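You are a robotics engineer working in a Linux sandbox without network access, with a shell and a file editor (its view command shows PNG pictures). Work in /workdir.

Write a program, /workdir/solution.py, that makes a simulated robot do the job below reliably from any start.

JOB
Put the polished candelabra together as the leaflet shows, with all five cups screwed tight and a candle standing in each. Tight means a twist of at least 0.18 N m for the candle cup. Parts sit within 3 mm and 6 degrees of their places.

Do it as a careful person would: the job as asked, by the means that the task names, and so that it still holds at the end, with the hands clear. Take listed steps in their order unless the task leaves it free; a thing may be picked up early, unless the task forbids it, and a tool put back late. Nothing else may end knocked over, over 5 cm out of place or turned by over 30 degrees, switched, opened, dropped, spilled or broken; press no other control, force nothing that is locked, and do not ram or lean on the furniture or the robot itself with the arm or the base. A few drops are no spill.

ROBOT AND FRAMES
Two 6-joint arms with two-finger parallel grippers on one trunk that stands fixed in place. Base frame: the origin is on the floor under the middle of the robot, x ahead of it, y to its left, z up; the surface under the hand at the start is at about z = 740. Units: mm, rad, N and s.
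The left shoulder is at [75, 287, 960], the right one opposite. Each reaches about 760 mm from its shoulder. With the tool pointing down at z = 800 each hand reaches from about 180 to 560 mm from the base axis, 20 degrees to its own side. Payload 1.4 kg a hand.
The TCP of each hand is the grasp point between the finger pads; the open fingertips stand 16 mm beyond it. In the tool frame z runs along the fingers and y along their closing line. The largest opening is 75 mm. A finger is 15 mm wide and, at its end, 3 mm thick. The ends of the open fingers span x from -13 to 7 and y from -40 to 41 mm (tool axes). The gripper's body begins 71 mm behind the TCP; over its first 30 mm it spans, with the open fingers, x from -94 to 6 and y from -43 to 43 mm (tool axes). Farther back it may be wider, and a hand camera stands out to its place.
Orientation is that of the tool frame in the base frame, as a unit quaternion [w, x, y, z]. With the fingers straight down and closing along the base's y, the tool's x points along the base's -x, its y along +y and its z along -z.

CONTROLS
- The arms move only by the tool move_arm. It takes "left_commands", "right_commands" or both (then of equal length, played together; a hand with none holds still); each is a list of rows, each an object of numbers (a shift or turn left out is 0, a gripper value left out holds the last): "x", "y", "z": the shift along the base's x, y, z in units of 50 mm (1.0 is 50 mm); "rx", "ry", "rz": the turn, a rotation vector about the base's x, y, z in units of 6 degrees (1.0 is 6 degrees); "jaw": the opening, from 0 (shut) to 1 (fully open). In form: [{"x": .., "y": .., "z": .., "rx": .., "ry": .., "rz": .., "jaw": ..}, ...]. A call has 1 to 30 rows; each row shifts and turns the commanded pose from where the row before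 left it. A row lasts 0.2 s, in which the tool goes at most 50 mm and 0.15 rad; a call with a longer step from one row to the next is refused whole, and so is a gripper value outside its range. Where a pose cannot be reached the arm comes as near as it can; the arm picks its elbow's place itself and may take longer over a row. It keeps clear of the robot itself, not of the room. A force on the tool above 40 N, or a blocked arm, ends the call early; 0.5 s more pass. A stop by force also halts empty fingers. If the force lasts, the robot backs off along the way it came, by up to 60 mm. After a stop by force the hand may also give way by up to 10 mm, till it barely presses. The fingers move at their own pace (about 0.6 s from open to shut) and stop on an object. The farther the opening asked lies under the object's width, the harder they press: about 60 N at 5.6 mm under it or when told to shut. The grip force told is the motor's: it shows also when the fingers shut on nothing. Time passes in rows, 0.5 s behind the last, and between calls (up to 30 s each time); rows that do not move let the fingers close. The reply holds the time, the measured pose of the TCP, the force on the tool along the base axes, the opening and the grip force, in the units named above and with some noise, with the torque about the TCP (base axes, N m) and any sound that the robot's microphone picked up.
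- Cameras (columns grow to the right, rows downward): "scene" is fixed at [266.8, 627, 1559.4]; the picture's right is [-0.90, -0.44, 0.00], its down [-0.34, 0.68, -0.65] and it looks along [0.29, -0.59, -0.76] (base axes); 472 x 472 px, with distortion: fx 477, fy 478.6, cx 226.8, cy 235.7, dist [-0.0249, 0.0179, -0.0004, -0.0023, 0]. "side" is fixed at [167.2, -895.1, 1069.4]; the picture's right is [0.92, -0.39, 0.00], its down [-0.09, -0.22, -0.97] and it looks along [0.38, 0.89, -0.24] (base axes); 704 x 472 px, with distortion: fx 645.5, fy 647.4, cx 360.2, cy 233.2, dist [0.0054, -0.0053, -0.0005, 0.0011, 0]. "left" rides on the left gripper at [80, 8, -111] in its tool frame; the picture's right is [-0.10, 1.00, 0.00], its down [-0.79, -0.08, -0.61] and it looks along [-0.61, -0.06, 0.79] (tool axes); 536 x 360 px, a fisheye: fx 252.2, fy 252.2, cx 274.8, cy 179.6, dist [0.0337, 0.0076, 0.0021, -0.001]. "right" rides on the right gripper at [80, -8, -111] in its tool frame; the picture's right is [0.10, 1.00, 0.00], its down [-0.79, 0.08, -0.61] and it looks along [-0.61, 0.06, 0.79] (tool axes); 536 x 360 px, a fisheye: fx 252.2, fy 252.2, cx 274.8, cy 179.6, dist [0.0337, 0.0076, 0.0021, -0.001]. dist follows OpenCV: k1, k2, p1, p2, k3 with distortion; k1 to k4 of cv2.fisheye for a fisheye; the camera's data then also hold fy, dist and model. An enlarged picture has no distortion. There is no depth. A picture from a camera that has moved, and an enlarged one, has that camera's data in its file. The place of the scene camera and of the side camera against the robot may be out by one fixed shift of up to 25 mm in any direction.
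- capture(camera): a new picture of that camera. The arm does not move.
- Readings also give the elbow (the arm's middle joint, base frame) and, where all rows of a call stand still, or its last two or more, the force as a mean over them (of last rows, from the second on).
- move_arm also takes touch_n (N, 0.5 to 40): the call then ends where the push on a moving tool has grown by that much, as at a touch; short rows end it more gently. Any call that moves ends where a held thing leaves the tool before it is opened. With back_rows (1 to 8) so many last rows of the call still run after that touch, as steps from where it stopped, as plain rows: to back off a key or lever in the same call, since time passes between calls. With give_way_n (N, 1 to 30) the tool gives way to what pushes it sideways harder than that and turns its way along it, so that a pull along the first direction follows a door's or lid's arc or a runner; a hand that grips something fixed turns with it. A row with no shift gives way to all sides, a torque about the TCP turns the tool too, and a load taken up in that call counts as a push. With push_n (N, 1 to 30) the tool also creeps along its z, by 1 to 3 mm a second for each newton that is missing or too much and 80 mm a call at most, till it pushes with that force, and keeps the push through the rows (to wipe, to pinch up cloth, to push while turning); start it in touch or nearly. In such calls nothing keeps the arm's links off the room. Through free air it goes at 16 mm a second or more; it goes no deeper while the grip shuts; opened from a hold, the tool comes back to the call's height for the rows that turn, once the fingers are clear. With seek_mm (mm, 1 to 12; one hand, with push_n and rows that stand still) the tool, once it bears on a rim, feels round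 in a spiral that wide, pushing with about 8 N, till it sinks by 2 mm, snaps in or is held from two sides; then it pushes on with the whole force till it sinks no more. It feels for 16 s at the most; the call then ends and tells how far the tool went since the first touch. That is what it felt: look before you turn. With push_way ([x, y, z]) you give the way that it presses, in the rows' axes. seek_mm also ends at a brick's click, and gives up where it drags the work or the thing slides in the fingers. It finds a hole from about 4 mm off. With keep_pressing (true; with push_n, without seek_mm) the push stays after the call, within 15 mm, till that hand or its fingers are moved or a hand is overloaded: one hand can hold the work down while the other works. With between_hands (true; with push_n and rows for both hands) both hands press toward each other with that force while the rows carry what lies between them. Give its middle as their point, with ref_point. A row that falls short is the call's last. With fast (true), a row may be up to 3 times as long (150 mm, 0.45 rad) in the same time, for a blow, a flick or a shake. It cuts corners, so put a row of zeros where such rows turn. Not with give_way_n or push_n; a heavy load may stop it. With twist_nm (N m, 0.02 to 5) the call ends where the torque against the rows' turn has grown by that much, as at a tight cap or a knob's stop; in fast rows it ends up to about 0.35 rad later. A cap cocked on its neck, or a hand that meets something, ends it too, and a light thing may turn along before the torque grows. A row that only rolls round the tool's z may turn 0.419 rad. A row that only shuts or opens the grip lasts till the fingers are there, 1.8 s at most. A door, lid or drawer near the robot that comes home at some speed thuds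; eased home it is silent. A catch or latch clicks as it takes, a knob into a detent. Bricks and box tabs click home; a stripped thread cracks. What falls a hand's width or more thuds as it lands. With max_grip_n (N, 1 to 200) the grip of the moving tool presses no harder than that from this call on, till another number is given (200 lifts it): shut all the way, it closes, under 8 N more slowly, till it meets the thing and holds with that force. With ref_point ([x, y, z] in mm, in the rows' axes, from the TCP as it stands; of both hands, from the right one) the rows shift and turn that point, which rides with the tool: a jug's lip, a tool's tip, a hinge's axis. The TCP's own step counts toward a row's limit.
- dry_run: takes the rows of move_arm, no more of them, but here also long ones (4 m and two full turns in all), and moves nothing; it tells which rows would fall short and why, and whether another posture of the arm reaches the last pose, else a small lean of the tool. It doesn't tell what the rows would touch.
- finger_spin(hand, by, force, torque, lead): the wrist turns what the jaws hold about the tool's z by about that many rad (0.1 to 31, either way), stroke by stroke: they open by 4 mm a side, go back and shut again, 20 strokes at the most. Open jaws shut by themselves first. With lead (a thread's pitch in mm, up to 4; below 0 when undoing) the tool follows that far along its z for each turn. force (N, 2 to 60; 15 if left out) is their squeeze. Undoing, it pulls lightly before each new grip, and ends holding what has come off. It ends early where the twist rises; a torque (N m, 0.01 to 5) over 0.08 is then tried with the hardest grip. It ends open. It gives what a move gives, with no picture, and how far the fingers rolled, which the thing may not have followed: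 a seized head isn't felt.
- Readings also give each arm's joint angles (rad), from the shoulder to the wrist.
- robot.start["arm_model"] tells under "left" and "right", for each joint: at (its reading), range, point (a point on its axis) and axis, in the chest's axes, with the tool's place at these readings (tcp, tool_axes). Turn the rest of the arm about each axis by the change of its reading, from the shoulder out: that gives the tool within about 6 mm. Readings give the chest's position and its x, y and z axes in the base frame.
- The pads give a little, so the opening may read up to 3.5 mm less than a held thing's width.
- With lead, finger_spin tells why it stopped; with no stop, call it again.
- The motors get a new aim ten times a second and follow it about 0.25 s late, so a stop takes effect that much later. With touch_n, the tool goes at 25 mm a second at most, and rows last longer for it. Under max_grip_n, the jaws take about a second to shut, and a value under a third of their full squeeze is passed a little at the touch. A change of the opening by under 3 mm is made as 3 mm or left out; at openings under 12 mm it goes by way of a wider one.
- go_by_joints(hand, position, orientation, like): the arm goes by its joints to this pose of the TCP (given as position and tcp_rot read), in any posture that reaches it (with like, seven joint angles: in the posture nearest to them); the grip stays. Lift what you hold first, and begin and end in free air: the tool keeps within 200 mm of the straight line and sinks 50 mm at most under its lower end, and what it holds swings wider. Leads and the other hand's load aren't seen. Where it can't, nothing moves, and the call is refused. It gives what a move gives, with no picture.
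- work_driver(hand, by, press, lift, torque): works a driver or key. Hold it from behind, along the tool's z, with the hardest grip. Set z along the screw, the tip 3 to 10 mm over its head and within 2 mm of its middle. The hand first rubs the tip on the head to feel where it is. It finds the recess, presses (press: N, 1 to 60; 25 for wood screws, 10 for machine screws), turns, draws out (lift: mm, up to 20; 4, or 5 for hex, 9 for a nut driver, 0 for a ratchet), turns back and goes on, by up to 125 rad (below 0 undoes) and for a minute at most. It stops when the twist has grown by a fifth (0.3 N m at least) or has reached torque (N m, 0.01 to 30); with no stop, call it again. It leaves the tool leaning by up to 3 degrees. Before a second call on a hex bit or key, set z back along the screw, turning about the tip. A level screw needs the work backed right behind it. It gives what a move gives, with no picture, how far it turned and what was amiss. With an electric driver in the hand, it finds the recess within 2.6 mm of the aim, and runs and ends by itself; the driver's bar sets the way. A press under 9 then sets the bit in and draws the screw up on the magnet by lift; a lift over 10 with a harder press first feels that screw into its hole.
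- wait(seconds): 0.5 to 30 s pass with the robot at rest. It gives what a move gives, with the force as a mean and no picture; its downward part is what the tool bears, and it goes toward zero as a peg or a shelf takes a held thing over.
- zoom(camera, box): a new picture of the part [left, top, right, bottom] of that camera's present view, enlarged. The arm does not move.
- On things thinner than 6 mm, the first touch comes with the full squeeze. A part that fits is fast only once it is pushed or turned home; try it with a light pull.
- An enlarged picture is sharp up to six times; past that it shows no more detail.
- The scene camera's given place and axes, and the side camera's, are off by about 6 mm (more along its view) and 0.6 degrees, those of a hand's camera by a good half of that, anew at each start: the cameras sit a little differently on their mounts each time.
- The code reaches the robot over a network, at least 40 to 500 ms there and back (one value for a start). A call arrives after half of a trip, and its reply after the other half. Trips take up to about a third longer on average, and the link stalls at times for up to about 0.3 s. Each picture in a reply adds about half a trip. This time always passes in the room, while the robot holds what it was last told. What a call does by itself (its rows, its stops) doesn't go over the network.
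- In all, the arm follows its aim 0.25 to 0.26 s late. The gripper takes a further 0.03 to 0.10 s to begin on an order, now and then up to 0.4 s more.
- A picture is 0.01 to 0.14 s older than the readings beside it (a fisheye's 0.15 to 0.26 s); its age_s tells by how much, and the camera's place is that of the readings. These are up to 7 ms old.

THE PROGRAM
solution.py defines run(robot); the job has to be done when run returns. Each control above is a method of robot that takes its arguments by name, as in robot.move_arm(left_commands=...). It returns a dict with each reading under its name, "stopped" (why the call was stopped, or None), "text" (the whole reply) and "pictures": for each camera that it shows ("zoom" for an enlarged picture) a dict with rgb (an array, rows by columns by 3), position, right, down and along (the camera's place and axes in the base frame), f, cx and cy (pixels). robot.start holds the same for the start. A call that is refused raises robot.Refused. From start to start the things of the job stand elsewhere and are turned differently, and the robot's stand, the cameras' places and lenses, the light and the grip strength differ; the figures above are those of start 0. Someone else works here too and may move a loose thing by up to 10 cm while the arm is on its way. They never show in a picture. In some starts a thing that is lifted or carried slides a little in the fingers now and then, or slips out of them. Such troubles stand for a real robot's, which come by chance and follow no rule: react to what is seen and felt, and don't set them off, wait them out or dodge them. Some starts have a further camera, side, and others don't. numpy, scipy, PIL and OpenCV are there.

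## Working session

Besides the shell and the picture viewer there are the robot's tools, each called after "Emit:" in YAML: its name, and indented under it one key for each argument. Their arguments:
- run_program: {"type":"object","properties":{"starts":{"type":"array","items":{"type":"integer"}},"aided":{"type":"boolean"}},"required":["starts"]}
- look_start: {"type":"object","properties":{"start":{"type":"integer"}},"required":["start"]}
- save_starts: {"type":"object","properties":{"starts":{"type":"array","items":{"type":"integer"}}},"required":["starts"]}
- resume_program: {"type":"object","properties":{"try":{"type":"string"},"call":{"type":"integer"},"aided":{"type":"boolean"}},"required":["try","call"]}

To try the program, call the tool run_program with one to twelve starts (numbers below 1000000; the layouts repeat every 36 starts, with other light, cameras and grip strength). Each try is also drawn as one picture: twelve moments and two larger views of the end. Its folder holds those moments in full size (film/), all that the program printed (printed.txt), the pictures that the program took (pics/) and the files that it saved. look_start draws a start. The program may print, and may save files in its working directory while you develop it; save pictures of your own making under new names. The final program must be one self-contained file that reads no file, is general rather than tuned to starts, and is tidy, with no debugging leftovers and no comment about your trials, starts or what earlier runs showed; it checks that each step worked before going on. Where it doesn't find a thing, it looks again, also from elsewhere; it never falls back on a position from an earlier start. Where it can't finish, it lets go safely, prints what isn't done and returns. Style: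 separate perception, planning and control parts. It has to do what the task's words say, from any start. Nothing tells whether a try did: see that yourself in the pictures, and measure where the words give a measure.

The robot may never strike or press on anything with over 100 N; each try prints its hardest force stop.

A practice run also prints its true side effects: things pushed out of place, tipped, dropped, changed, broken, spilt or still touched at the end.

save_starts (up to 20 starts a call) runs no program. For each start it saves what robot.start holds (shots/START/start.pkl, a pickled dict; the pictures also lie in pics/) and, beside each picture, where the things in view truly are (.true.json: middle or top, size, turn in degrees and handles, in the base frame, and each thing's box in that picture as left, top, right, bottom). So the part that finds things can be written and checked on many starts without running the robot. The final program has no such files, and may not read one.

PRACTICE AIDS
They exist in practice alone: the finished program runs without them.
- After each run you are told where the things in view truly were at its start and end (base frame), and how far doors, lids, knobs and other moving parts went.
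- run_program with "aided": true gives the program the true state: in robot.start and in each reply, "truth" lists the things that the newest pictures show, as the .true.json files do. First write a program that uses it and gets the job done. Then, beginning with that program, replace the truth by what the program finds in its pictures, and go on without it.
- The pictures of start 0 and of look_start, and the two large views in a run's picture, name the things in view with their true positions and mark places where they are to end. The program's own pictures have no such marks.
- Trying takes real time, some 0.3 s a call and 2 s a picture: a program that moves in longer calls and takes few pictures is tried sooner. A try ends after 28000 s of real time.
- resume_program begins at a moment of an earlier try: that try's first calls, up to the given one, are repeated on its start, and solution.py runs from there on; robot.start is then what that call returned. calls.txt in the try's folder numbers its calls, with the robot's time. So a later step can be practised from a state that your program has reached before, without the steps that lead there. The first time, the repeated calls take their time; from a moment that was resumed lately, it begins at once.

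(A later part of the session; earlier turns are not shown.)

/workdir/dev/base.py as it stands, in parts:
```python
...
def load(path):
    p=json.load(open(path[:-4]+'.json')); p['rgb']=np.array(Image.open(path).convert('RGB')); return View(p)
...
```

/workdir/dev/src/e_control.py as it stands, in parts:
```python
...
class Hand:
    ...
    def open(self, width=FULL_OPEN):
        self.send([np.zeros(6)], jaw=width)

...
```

```bash
cd /workdir && cat dev/src/d_planning.py dev/src/e_control.py dev/harness.py; cat /tmp/t7.py; cat solution.py
```

```text
# ======================================================================================
# Planning: reach, clearance, grasps and paths
# ======================================================================================

MOVING_JOINTS = [0, 1, 3, 4, 5, 6]
STAND_FRONT, STAND_TOP = 152.0, 857.0


class Chain:
    """The kinematics of one arm."""

    def __init__(self, start, side):
        model, chest = start["arm_model"][side], np.array(start["chest position"])
        self.zero = np.array(model["at"])[MOVING_JOINTS]
        self.limits = np.array(model["range"])[MOVING_JOINTS]
        self.points = np.array(model["point"])[MOVING_JOINTS] + chest
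        self.axes = unit(np.array(model["axis"])[MOVING_JOINTS])
        axes = Rotation.from_matrix(np.array(model["tool_axes"]).T).as_matrix()
        self.tool = pose(axes, np.array(model["tcp"]) + chest)
        self.root = self.points[0]

    def links(self, joints):
        """The tool's pose, and a point and the direction of each joint's axis."""
        R, t = np.eye(3), np.zeros(3)
        points, axes = np.empty((6, 3)), np.empty((6, 3))
        for k, angle in enumerate(joints - self.zero):
            points[k], axes[k] = R @ self.points[k] + t, R @ self.axes[k]
            R = R @ turn(self.axes[k] * angle)
            t = points[k] - R @ self.points[k]
        return pose(R, t) @ self.tool, points, axes

    def jacobian(self, joints):
        T, points, axes = self.links(joints)
        return T, np.vstack([np.cross(axes, T[:3, 3] - points).T, axes.T])

    def solve(self, goal, joints):
        """The joints for a pose, found from those given, and by how much they miss it."""
        size = np.array([1, 1, 1, 200, 200, 200])
        for _ in range(25):
            T, J = self.jacobian(joints)
            miss, J = twist_between(T, goal) * size, J * size[:, None]
            if np.linalg.norm(miss) < 0.02:
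                break
            step = np.linalg.solve(J.T @ J + 9 * np.eye(6), J.T @ miss)
            joints = joints + step * min(1, 0.5 / np.abs(step).max())
            joints[2] = max(joints[2], 0.25)
        return joints, np.linalg.norm(miss)

    def ease(self, joints):
        """How far, in rad, the arm is from a joint's end or from being stretched out."""
        return min((joints - self.limits[:, 0]).min(), (self.limits[:, 1] - joints).min(),
                   (joints[2] - 0.4) / 2)

    def bearing(self, point):
        return heading(point - self.root)


def reach(hand, poses):
    """The least ease of an arm over some true poses; negative if one is out of reach."""
    frame, least = hand.frame, np.inf
    joints, read, true = frame.joints, frame.read, frame.world()
    for T in poses:
        for _ in range(2):
            read = twisted(T, twist_between(true, read))
            joints, miss = frame.chain.solve(read, joints)
            if miss > 1:
                return -1.0
            true = frame.true_of(read, joints)
        least = min(least, frame.chain.ease(joints))
    return least


def room_clearance(points):
    """Distance of points from the table and from the robot's stand."""
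    stand = np.maximum(points[:, 0] - STAND_FRONT, points[:, 2] - STAND_TOP)
    return min(points[:, 2].min() - TABLE, stand.min())


def clearance(T, width, obstacles, tips=True):
    """Distance of a gripper with this pose and opening from the room and from obstacle points."""
    local = to_local(T, obstacles)
    local = local[(np.abs(local - [5, 0, -110]) < [140, 100, 165]).all(1)]
    blocks = [(block, 0) for block in PALM_BLOCKS + CAMERA_BLOCKS]
    blocks += [(block, side * width / 2) for side in (1, -1) for block in FINGER_BLOCKS[side]]
    corners = np.vstack([block.cloud + [0, y, 0] for block, y in blocks])
    least = room_clearance(to_world(T, corners if tips else corners[corners[:, 2] < 0]))
    if len(local):
        least = min(least, min(block.distance(local - [0, y, 0]).min() for block, y in blocks))
    return least


def between(A, B, step=20.0):
    """Poses from A to B, both included."""
    twist = twist_between(A, B)
    count = int(max(np.linalg.norm(twist[:3]), 120 * np.linalg.norm(twist[3:])) / step) + 2
    return [twisted(A, share * twist) for share in np.linspace(0, 1, count)]


# ======================================================================================
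# Control: the link to the robot and the hands' moves
# ======================================================================================

class Link:
    """Passes calls to the robot and hands each new reading to the hands."""

    def __init__(self, robot):
        self.robot, self.start, self.reading = robot, robot.start, robot.start
        self.hands = []

    def call(self, name, **arguments):
        reply = getattr(self.robot, name)(**arguments)
        if "left_position" in reply:
            self.reading = reply
            for hand in self.hands:
                hand.frame.update(*hand.readings())
        return reply


class Hand:
    def __init__(self, link, belief, side):
        self.link, self.side = link, side
        self.frame = ToolFrame(belief, Chain(link.start, side), *self.readings())
        self.fingers = Thing(belief, "fingers", self.frame, pose(), sigmas(0.3, 0.3, 0.002, 0.002),
                             OPEN_FINGERS)
        self.held = None
        link.hands.append(self)

    def value(self, name):
        return self.link.reading[f"{self.side}_{name}"]

    def readings(self):
        w, x, y, z = self.value("tcp_rot")
        return (pose(Rotation.from_quat([x, y, z, w]).as_matrix(), self.value("position")),
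                np.array(self.value("joint angles"))[MOVING_JOINTS])

    def pose(self):
        return self.frame.world()

    def shapes(self, with_camera=True):
        T, half = self.pose(), self.value("width") / 2
        shapes = [(FINGER_SHAPES[side], shifted(T, side * half * T[:3, 1])) for side in (1, -1)]
        return shapes + [(PALM_SHAPE, T)] + [(CAMERA_SHAPE, T)] * with_camera

    def send(self, twists, jaw=None, **options):
        """Play twists, one to a row. Gives the reason if the call was stopped."""
        rows = [dict(zip(("x", "y", "z", "rx", "ry", "rz"),
                         map(float, np.r_[t[:3] / 50, t[3:] / (6 * DEG)]))) for t in twists]
        if jaw is not None:
            rows[0]["jaw"] = float(np.clip(jaw / FULL_OPEN, 0, 1))
        for k in range(0, len(rows), 30):
            reply = self.link.call("move_arm", **{f"{self.side}_commands": rows[k:k + 30]},
                                   **options)
            if reply["stopped"]:
                return reply["stopped"]
        return None

    def move(self, *goals, step=35.0, jaw=None, **options):
        """Go through true poses on straight lines, easing in and out, by about step mm a row."""
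        twists, here = [], self.frame.read
        joints = self.frame.joints
        for goal in goals:
            read, joints = self.frame.read_for(goal, joints)
            twist = twist_between(here, read)
            length = max(np.linalg.norm(twist[:3]), 270 * np.linalg.norm(twist[3:]))
            shares = np.ones(int(length / step) + 1)
            if length > step:
                shares = np.r_[0.4, shares, 0.4]
            twists += [twist * share / shares.sum() for share in shares]
            here = read
        return self.send(twists, jaw, **options)

    def settle(self, goal, within=0.4, tries=5):
        """Correct what the joints' friction leaves. Gives the remaining miss in mm."""
        for attempt in range(tries + 1):
            miss = twist_between(self.pose(), goal)
            size = max(np.linalg.norm(miss[:2]), abs(miss[2]) / 2, 40 * np.linalg.norm(miss[3:]))
            if size < within or attempt == tries:
                return size
            self.move(goal)

    def open(self, width=FULL_OPEN):
        self.send([np.zeros(6)], jaw=width)

    def grip(self, force):
        self.send([np.zeros(6)], jaw=0, max_grip_n=force)
        return self.value("width")


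"dev only: logging, overlays, checkpoints"
import core, pickle, os, time, cv2, numpy as np
from core import *
from PIL import Image
np.set_printoptions(precision=2,suppress=True,linewidth=200)
S=dict(n=0,truth={},fits=0,draw=True,calls=[])
_call=core.Link.call
def call(self,name,**k):
    r=_call(self,name,**k); S['n']+=1; S['clock']=r.get('clock',S.get('clock'))
    if 'truth' in r: S['truth']=r['truth']
    S['calls'].append((S['n'],name,k,{a:b for a,b in r.items() if a not in('pictures','text')}))
    if r.get('stopped'): print(f"   [{S['n']}] {name} STOPPED:",r['stopped'])
    extra=[l for l in r.get('text','').split('\n') if name not in('zoom','capture') and not l.startswith(('clock','left_','right_','chest','left joints','right joints','truth','stopped'))]
    if extra: print(f"   [{S['n']}] {name}:",' | '.join(extra)[:400])
    return r
core.Link.call=call
def overlay(fit):
    im=fit.view.rgb.copy()
    for p in fit.outlines(fit.y)[0]: cv2.circle(im,(int(p[0]*16),int(p[1]*16)),9,(0,255,255) if fit.score>core.Scene.GOOD else (255,0,255),-1,cv2.LINE_AA,4)
    return im
_solve=core.Fit.solve
def solve(self,guesses=None):
    t=time.process_time(); r=_solve(self,guesses); S['fits']+=1
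    if guesses is None and S.get('verbose',True):
        d=(self.spread@self.y).reshape(-1,6)[0]; kinds=[t.kind for t in self.things]
        print(f"   [{S['n']}] fit {'+'.join(kinds) if len(kinds)<3 else kinds[0]+'+%d'%(len(kinds)-1)} f={self.view.focal[0]:.0f} score {self.score:.2f} n={int(self.counts.sum())} chi={np.linalg.norm(self.y):.1f} d={d[:3].round(2)} {np.degrees(d[3:]).round(1)}",(self.scores.round(2) if 1<len(kinds)<9 else ''),f'{time.process_time()-t:.1f}s')
        if S['draw']:
            os.makedirs('ov',exist_ok=True); cv2.imwrite(f"ov/{S['n']:04d}_{S['fits']:04d}_{kinds[0]}.jpg",overlay(self)[...,::-1],[cv2.IMWRITE_JPEG_QUALITY,92])
    return r
core.Fit.solve=solve
def truth(kind):
    return [(t['centre'],t['yaw'],t['tilt']) for t in S['truth'] if t['name'].endswith(kind)]
def checkpoint(obj,link,name):
    robot=link.robot; link.robot=None
    pickle.dump((obj,S['n']),open(f'ck_{name}.pkl','wb')); link.robot=robot; print(f"== checkpoint {name} after call {S['n']} clock {S.get('clock')}",flush=True)
def restore(robot,run,name,link=lambda o:o.link):
    obj,n=pickle.load(open(f'/workdir/runs/{run}/ck_{name}.pkl','rb')); link(obj).robot=robot; S['n']=n; return obj
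def dump(): pickle.dump(S['calls'],open('calls.pkl','wb'))
import sys; sys.path.insert(0,'/workdir/dev')
from harness import *
import prof0
S['draw']=False; S['verbose']=False
class R: pass
res=[]
for s in (0,2,7,12):
    data,st=pickle.load(open(f'/workdir/runs/005_start{s}/data.pkl','rb')); r=R(); r.start=st
    link=Link(r); B=Belief(); hands={h:Hand(link,B,h) for h in('left','right')}; sc=Scene(link,B,hands); W=prof0.world(st['truth'])
    T={k:sc.add(k,None,shifted(W[k][1],[0,0,-10 if k=='tray' else 0]),sigmas(.3,.02,1e-4,.002 if k=='tray' else .005)) for k in W}
    for k,(y,z) in TRAY_ROWS.items():
        for x in TRAY_COLUMNS: sc.add(k,T['tray'],pose(at=(x,y,z)),sigmas(.1,.02,.001))
    t0=time.time(); out={'left':[],'right':[]}
    for h in hands: hands[h].fingers.loosen(sigmas(3,3,.01,.01))
    for d in data:
        if not d['hand']: continue
        h=hands[d['hand']]; cam=sc.cameras[d['hand']]; h.frame.update(d['read'],d['q']); v=View(d['pic'])
        if d['tag']=='zoom' and len(out[d['hand']])<4: f=sc.observe(cam,v,[h.fingers])
        f=sc.observe(cam,v,sc.family(T['tray']) if d['hand']=='right' else [T[k] for k in('foot','cross','collar','baluster','sleeve')])
        out[d['hand']].append('--' if f is None else f'{f.score:.2f}/{np.linalg.norm(f.y):.0f}')
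    for h in hands:
        print(s,h,' '.join(out[h][:26])); e=hands[h].frame.errors; print('    q',np.degrees(e[:6]),'base',e[6:9],np.degrees(e[9:11]),'sag',np.degrees(e[11:14]),'fingers',hands[h].fingers.local[:3,3],np.degrees(turn_vector(hands[h].fingers.local[:3,:3])))
    print(time.time()-t0)
import sys; sys.path.insert(0,'/workdir/dev')
from base import *
def run(robot):
    b=Bot(robot); rng=np.random.default_rng(1); data=[]
    th={}
    for t in robot.start['truth']: th.setdefault(t['name'].split()[-1],[]).append(t)
    def keep(r,tag,h=None):
        p=list(r['pictures'].values())[0]; data.append(dict(tag=tag,pic=p,hand=h,read=b.read(h) if h else None,q=b.q(h) if h else None,cmd=b.cmd[h].copy() if h else None)); return View(p)
    v=View(robot.start['pictures']['side'])
    for n,L in th.items():
        for t in L[::2]:
            c=np.array(t['centre']); uv=v.project(c)[0]; h=(max(t['size'])/2+25)*v.f[0]/np.linalg.norm(c-v.pos)
            if n=='cross': h*=0.8
            box=[int(max(0,uv[0]-h)),int(max(0,uv[1]-h*.67)),int(min(704,uv[0]+h)),int(min(472,uv[1]+h*.67))]
            if n in('foot','candle'): box=[int(max(0,uv[0]-h)),int(max(0,uv[1]-h)),int(min(704,uv[0]+h)),int(min(472,uv[1]+h))]
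            try: keep(b.call('zoom',camera='side',box=box),'side '+n)
            except robot.Refused as e: print(e)
    b.goto('left',pose(tool_rot(0),[260,300,960]))
    pans=np.mean([t['centre'] for t in th['pan']],0)
    for h,sg in(('right',-1),('left',1)):
        n=0
        while n<22:
            tgt=(pans+np.r_[rng.uniform(-60,60),rng.uniform(-110,110),0]) if h=='right' else np.array(th[['cross','foot','cross','baluster','collar','foot'][n%6]][0]['centre'],float)
            tgt[2]=765
            R=tool_rot(rng.uniform(-60,60),rng.uniform(-5,35)); z=rng.uniform(885,960) if h=='right' else rng.uniform(930,980)
            look=R@unit([-0.5,0,0.86]); cam_z=z+(R@[80,0,-111])[2]; cam=tgt-look*((tgt[2]-cam_z)/look[2]); T=pose(R,cam-R@[80,0,-111])
            q,e=b.kin[h].ik(T,b.q(h))
            if e>0.1 or b.kin[h].margin(q).min()<0.08 or T[0,3]<235 or T[1,3]*sg<-40: continue
            b.goto(h,T,rest=2); n+=1
            keep(b.call('capture',camera=h),'wide',h); keep(b.call('zoom',camera=h,box=[155,60,395,221]),'zoom',h)
        b.goto(h,pose(tool_rot(0),[260,sg*380,960]))
    pickle.dump((data,robot.start),open('data.pkl','wb')); b.save()
```

View /workdir/start0/pics/000_scene.png

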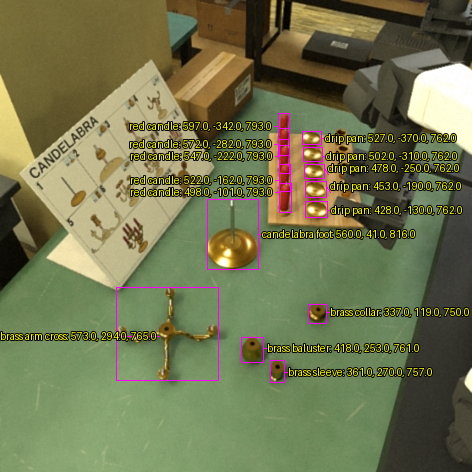

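View /workdir/start0/pics/000_side.png

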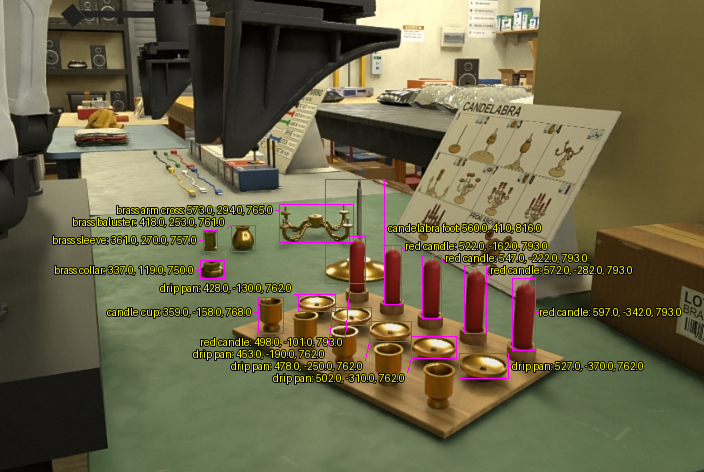

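```bash
cd /workdir && cat dev/base.py dev/prof0.py; python3 -c "
import pickle
for s in (0,5):
    st=pickle.load(open(f'shots/{s}/start.pkl','rb'))
    print([k for k in st])
    import json,glob
    print(glob.glob(f'shots/{s}/*'))
st=pickle.load(open('shots/0/start.pkl','rb'))
print(st['arm_model'])
"; ls pics | head -30; cat shots/0/*scene*.true.json 2>/dev/null | head -c 3000
```

```text
import numpy as np, cv2, json, pickle, glob, os
from scipy.spatial.transform import Rotation as Rot
from PIL import Image
def rotv(v): return Rot.from_rotvec(v).as_matrix()
def logr(R): return Rot.from_matrix(R).as_rotvec()
def quat(q): return Rot.from_quat([q[1],q[2],q[3],q[0]]).as_matrix()
def unit(v):
    v=np.asarray(v,float); return v/np.linalg.norm(v,axis=-1,keepdims=True)
def pose(R=np.eye(3),p=(0,0,0)):
    T=np.eye(4); T[:3,:3]=R; T[:3,3]=p; return T
DOWN=np.diag([-1.,1,-1])
def tool_rot(yaw=0,pitch=0,roll=0):
    "degrees; pitch>0: fingers point away from camera side (forward)"
    return rotv([0,0,np.radians(yaw)])@rotv([np.radians(roll),0,0])@rotv([0,-np.radians(pitch),0])@DOWN
J6=[0,1,3,4,5,6]
def skew(a): return np.array([[0,-a[2],a[1]],[a[2],0,-a[0]],[-a[1],a[0],0]])
class Kin:
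    def __init__(s,start,side):
        m=start['arm_model'][side]; c=np.array(start['chest position'])
        s.at=np.array(m['at'])[J6]; s.lim=np.array(m['range'])[J6]
        s.pt=np.array(m['point'])[J6]+c; s.ax=unit(np.array(m['axis'])[J6])
        U,_,V=np.linalg.svd(np.array(m['tool_axes']).T)
        s.T0=pose(U@V,np.array(m['tcp'])+c); s.K=[skew(a) for a in s.ax]
    def chain(s,q):
        R=np.eye(3); t=np.zeros(3); P=[];A=[]
        for i in range(6):
            P.append(R@s.pt[i]+t); A.append(R@s.ax[i])
            d=q[i]-s.at[i]; Ri=np.eye(3)+np.sin(d)*s.K[i]+(1-np.cos(d))*s.K[i]@s.K[i]
            t=t+R@(s.pt[i]-Ri@s.pt[i]); R=R@Ri
        return pose(R,t)@s.T0,np.array(P),np.array(A)
    def fk(s,q): return s.chain(q)[0]
    def jac(s,q):
        T,P,A=s.chain(q); return T,np.vstack([np.cross(A,T[:3,3]-P).T,A.T])
    def ik(s,T,q=None,n=40):
        q=np.array(s.at if q is None else q); W=np.array([1,1,1,200,200,200.])
        for _ in range(n):
            F,J=s.jac(q); e=np.r_[T[:3,3]-F[:3,3],logr(T[:3,:3]@F[:3,:3].T)]*W
            if np.linalg.norm(e)<1e-3: break
            J=J*W[:,None]; d=np.linalg.solve(J.T@J+4*np.eye(6),J.T@e)
            q=q+d*min(1,0.4/np.abs(d).max())
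        return q,np.linalg.norm(e)
    def margin(s,q): return np.minimum(q-s.lim[:,0],s.lim[:,1]-q)
class Bot:
    def __init__(s,robot):
        s.r=robot; s.last=robot.start; s.kin={h:Kin(robot.start,h) for h in('left','right')}
        s.cmd={h:s.read(h) for h in s.kin}; s.log=[]
    def read(s,h): return pose(quat(s.last[h+'_tcp_rot']),s.last[h+'_position'])
    def q(s,h): return np.array(s.last[h+'_joint angles'])[J6]
    def call(s,name,**k):
        r=getattr(s.r,name)(**k)
        if 'clock' in r and 'left_position' in r: s.last=r
        s.log.append((name,k,{a:b for a,b in r.items() if a not in('pictures','text')},{h:s.cmd[h].copy() for h in s.cmd}))
        if r['stopped']: print('STOPPED',r['stopped'])
        return r
    def goto(s,h,T,step=40,jaw=None,rest=0,**k):
        A=s.cmd[h]; d=T[:3,3]-A[:3,3]; w=logr(T[:3,:3]@A[:3,:3].T)
        n=int(max(1,np.ceil(np.linalg.norm(d)/step),np.ceil(np.linalg.norm(w)/(0.13*step/40))))
        row=dict(zip(['x','y','z','rx','ry','rz'],map(float,np.r_[d/n/50,w/n/np.radians(6)])))
        if jaw is not None: row['jaw']=jaw
        rows=[row]*n+[{'x':0}]*rest
        s.cmd[h]=T.copy()
        for i in range(0,len(rows),30): r=s.call('move_arm',**{h+'_commands':rows[i:i+30]},**k)
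        return r
    def jaw(s,h,w,**k): return s.call('move_arm',**{h+'_commands':[{'jaw':w/75}]},**k)
    def save(s): pickle.dump(s.log,open('log.pkl','wb'))
class View:
    def __init__(s,p):
        s.rgb=p.get('rgb'); s.pos=np.array(p['position'],float)
        U,_,V=np.linalg.svd(np.array([p['right'],p['down'],p['along']]).T); s.R=U@V
        s.f=np.array([p['f'],p.get('fy',p['f'])]); s.c=np.array([p['cx'],p['cy']]); s.model=p.get('model'); s.dist=np.array(p.get('dist',[0]*5),float)
    def project(s,P):
        X=(np.atleast_2d(P)-s.pos)@s.R
        if s.model=='fisheye':
            r=np.hypot(X[:,0],X[:,1])+1e-9; th=np.arctan2(r,X[:,2]); k=s.dist
            td=th*(1+k[0]*th**2+k[1]*th**4+k[2]*th**6+k[3]*th**8); xy=X[:,:2]*(td/r)[:,None]
        else:
            xy=X[:,:2]/X[:,2:]
            if s.model=='radial':
                k=s.dist; x,y=xy.T; r2=x*x+y*y; g=1+k[0]*r2+k[1]*r2**2+k[4]*r2**3
                xy=np.c_[x*g+2*k[2]*x*y+k[3]*(r2+2*x*x),y*g+k[2]*(r2+2*y*y)+2*k[3]*x*y]
        return xy*s.f+s.c
    def rays(s,uv):
        uv=np.atleast_2d(np.array(uv,float)); xy=((uv-s.c)/s.f).reshape(-1,1,2)
        if s.model=='fisheye':
            xy=xy[:,0]; td=np.linalg.norm(xy,axis=1)+1e-9; th=td.copy(); k=s.dist
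            for _ in range(8): th=td/(1+k[0]*th**2+k[1]*th**4+k[2]*th**6+k[3]*th**8)
            return np.c_[xy*(np.sin(th)/td)[:,None],np.cos(th)]@s.R.T
        if s.model=='radial': xy=cv2.undistortPoints(xy,np.eye(3),s.dist)
        return unit(np.c_[xy[:,0],np.ones(len(xy))])@s.R.T
    def on_z(s,uv,z):
        d=s.rays(uv); return s.pos+d*((z-s.pos[2])/d[:,2])[:,None]
def load(path):
    p=json.load(open(path[:-4]+'.json')); p['rgb']=np.array(Image.open(path).convert('RGB')); return View(p)
def sheet(ims,cols,out,scale=1):
    ims=[Image.open(i).convert('RGB') if isinstance(i,str) else Image.fromarray(i) if isinstance(i,np.ndarray) else i for i in ims]
    ims=[i.resize((int(i.width*scale),int(i.height*scale)),Image.LANCZOS) for i in ims] if scale!=1 else ims
    w=max(i.width for i in ims); h=max(i.height for i in ims); rows=-(-len(ims)//cols)
    W=Image.new('RGB',(w*cols,h*rows))
    for k,i in enumerate(ims): W.paste(i,((k%cols)*w,(k//cols)*h))
    W.save(out)
from vis import *
PROF=dict(
collar=[(4.5,0),(18,0),(18,8),(16.5,11),(13,14),(12.6,20),(4.5,20)],
sleeve=[(4.5,0),(11.7,0),(11.7,2.5),(10,5),(10,29),(11.7,31.5),(11.7,34),(4.5,34)],
baluster=[(4.5,0),(12,0),(17,4),(20.4,11),(20.4,18),(16,28),(10.5,37),(12.8,39.5),(12.8,42),(4.5,42)],
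cup=[(3,0),(10.5,0),(10.5,3),(8.5,6),(9,9),(14,13),(14,33),(15,34),(15,36),(12.2,36),(11.4,33),(11.4,16),(0,16),(0,10),(3,10)],
pan=[(3.5,0),(9,0),(24.5,5.5),(24.5,9),(22.3,9),(22.3,5.8),(9,2),(3.5,2)],
foot=[(0,0),(56,0),(56,3),(50,8),(35,14),(22,18),(18,22),(4,22),(4,139),(3,139),(3,152),(2.2,153),(0,153)],
candle=[(0,0),(10.5,0),(10.5,70),(8,76),(2,80),(0,80)],
holder=[(11.5,0),(16.5,0),(16.5,14),(11.5,14)],
stand=[(0,0),(9,0),(9,8),(2.8,8),(2.8,13),(1.8,14.2),(0,14.2)],
hub=[(4.5,17),(14,17),(14,37),(12.5,39),(4.5,39)],
seat=[(0,31),(10,31),(10,35),(3,35),(3,48),(2.2,49),(0,49)],
pad=[(0,0),(6,0),(6,3),(0,3)],
)
ARM=[(13,27),(24,27),(35,21),(48,9),(62,6),(76,9),(85,19),(85,31)]
RARM=85; RPAD=62; TUBE=4
def tube(a,b,r,**k):
    a=np.array(a,float);b=np.array(b,float); z=unit(b-a); x=unit(np.cross(z,[0.3,0.5,0.8])); return Lathe([(0,0),(r,0),(r,np.linalg.norm(b-a)),(0,np.linalg.norm(b-a))],pose(np.c_[x,np.cross(z,x),z],a),**k)
def L(n,p=(0,0,0),prof=None): return Lathe((prof or PROF)[n],pose(p=p),tag=n)
def cross_body(prof=None,R=RARM):
    b=[L('hub',prof=prof)]
    for k in range(4):
        e=np.array([np.cos(k*np.pi/2),np.sin(k*np.pi/2),0]); b.append(L('seat',R*e,prof))
        for (r0,z0),(r1,z1) in zip(ARM[:-1],ARM[1:]): b.append(tube(r0*e+[0,0,z0],r1*e+[0,0,z1],TUBE,edges=False))
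    return b
def world(truth,prof=None):
    th={}
    for t in truth: th.setdefault(t['name'].split()[-1],[]).append(t)
    W={}
    for n in('collar','sleeve','baluster','foot'): W[n]=([L(n,prof=prof)],pose(p=th[n][0]['centre'][:2]+[740]))
    c=th['cross'][0]; W['cross']=(cross_body(prof),pose(rotv([0,0,np.radians(c['yaw'])]),c['centre'][:2]+[740]))
    pans=np.array([t['centre'][:2] for t in th['pan']]); cand=np.array([t['centre'][:2] for t in th['candle']])
    u=unit((pans[-1]-pans[0]+cand[-1]-cand[0])*2+pans[3]-pans[1]+cand[3]-cand[1]); yaw=np.arctan2(u[1],u[0]); R=rotv([0,0,yaw]); o=np.r_[(pans.mean(0)+cand.mean(0))/2,750]-R@[0,37.5,0]
    b=[]
    for k in range(5):
        x=(k-2)*65; b+=[L('cup',(x,-75,0),prof),L('pan',(x,0,8),prof),L('stand',(x,0,0),prof),L('candle',(x,75,0),prof),L('holder',(x,75,0),prof)]
    W['tray']=(b,pose(R,o)); return W
['stopped', 'text', 'clock', 'left_position', 'left_tcp_rot', 'left_wrist_force', 'left_torque', 'left_width', 'left_grip_force', 'left_joint angles', 'left_elbow', 'right_position', 'right_tcp_rot', 'right_wrist_force', 'right_torque', 'right_width', 'right_grip_force', 'right_joint angles', 'right_elbow', 'chest position', 'chest axes', 'pictures', 'arm_model']
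['shots/0/start.pkl', 'shots/0/pics']
['stopped', 'text', 'clock', 'left_position', 'left_tcp_rot', 'left_wrist_force', 'left_torque', 'left_width', 'left_grip_force', 'left_joint angles', 'left_elbow', 'right_position', 'right_tcp_rot', 'right_wrist_force', 'right_torque', 'right_width', 'right_grip_force', 'right_joint angles', 'right_elbow', 'chest position', 'chest axes', 'pictures', 'arm_model']
['shots/5/start.pkl', 'shots/5/pics']
{'left': {'at': [0.72152, 0.20351, 0.0, 1.48213, 1.45386, 1.57638, 0.71716], 'range': [[-2.58309, 3.01942], [-1.53589, 2.05949], [0.0, 0.0], [0.03491, 3.05433], [-1.53589, 1.53589], [0.03491, 3.10669], [-2.05949, 2.05949]], 'point': [[60.0, 300.0, -40.9], [75.0, 286.8, 0.0], [75.0, 286.8, 0.0], [115.0, 251.5, 258.6], [302.9, 86.2, 290.1], [332.7, 60.1, 216.2], [303.3, 86.2, 180.8]], 'axis': [[0.0, 0.0, -1.0], [0.6605, 0.7508, 0.0], [0.0, 0.0, 0.0], [0.6605, 0.7508, 0.0], [0.6605, 0.7508, 0.0], [0.7508, -0.6605, 0.0022], [-0.0053, -0.0028, 1.0]], 'slides': [False, False, False, False, False, False, False], 'tcp': [260.0, 86.8, 49.6], 'tool_axes': [[-1.0, 0.0044, -0.0053], [0.0044, 1.0, 0.0028], [0.0053, 0.0028, -1.0]]}, 'right': {'at': [-0.66096, 0.08919, 0.0, 1.54968, 1.49714, 1.58005, -0.65694], 'range': [[-2.58309, 3.01942], [-1.53589, 2.05949], [0.0, 0.0], [0.03491, 3.05433], [-1.53589, 1.53589], [0.03491, 3.10669], [-2.05949, 2.05949]], 'point': [[60.0, -300.0, -40.9], [75.8, -312.3, 0.0], [75.8, -312.3, 0.0], [94.4, -326.7, 262.9], [290.6, -479.3, 306.1], [322.0, -503.8, 232.4], [290.8, -479.9, 196.8]], 'axis': [[0.0, 0.0, 1.0], [0.6139, 0.7894, 0.0], [0.0, 0.0, 0.0], [0.6139, 0.7894, 0.0], [0.6139, 0.7894, 0.0], [-0.7894, 0.6139, -0.0056], [-0.0012, -0.0107, -0.9999]], 'slides': [False, False, False, False, False, False, False], 'tcp':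 [246.7, -481.1, 65.9], 'tool_axes': [[-1.0, 0.0042, 0.0012], [0.0041, 0.9999, -0.0107], [-0.0012, -0.0107, -0.9999]]}}
```

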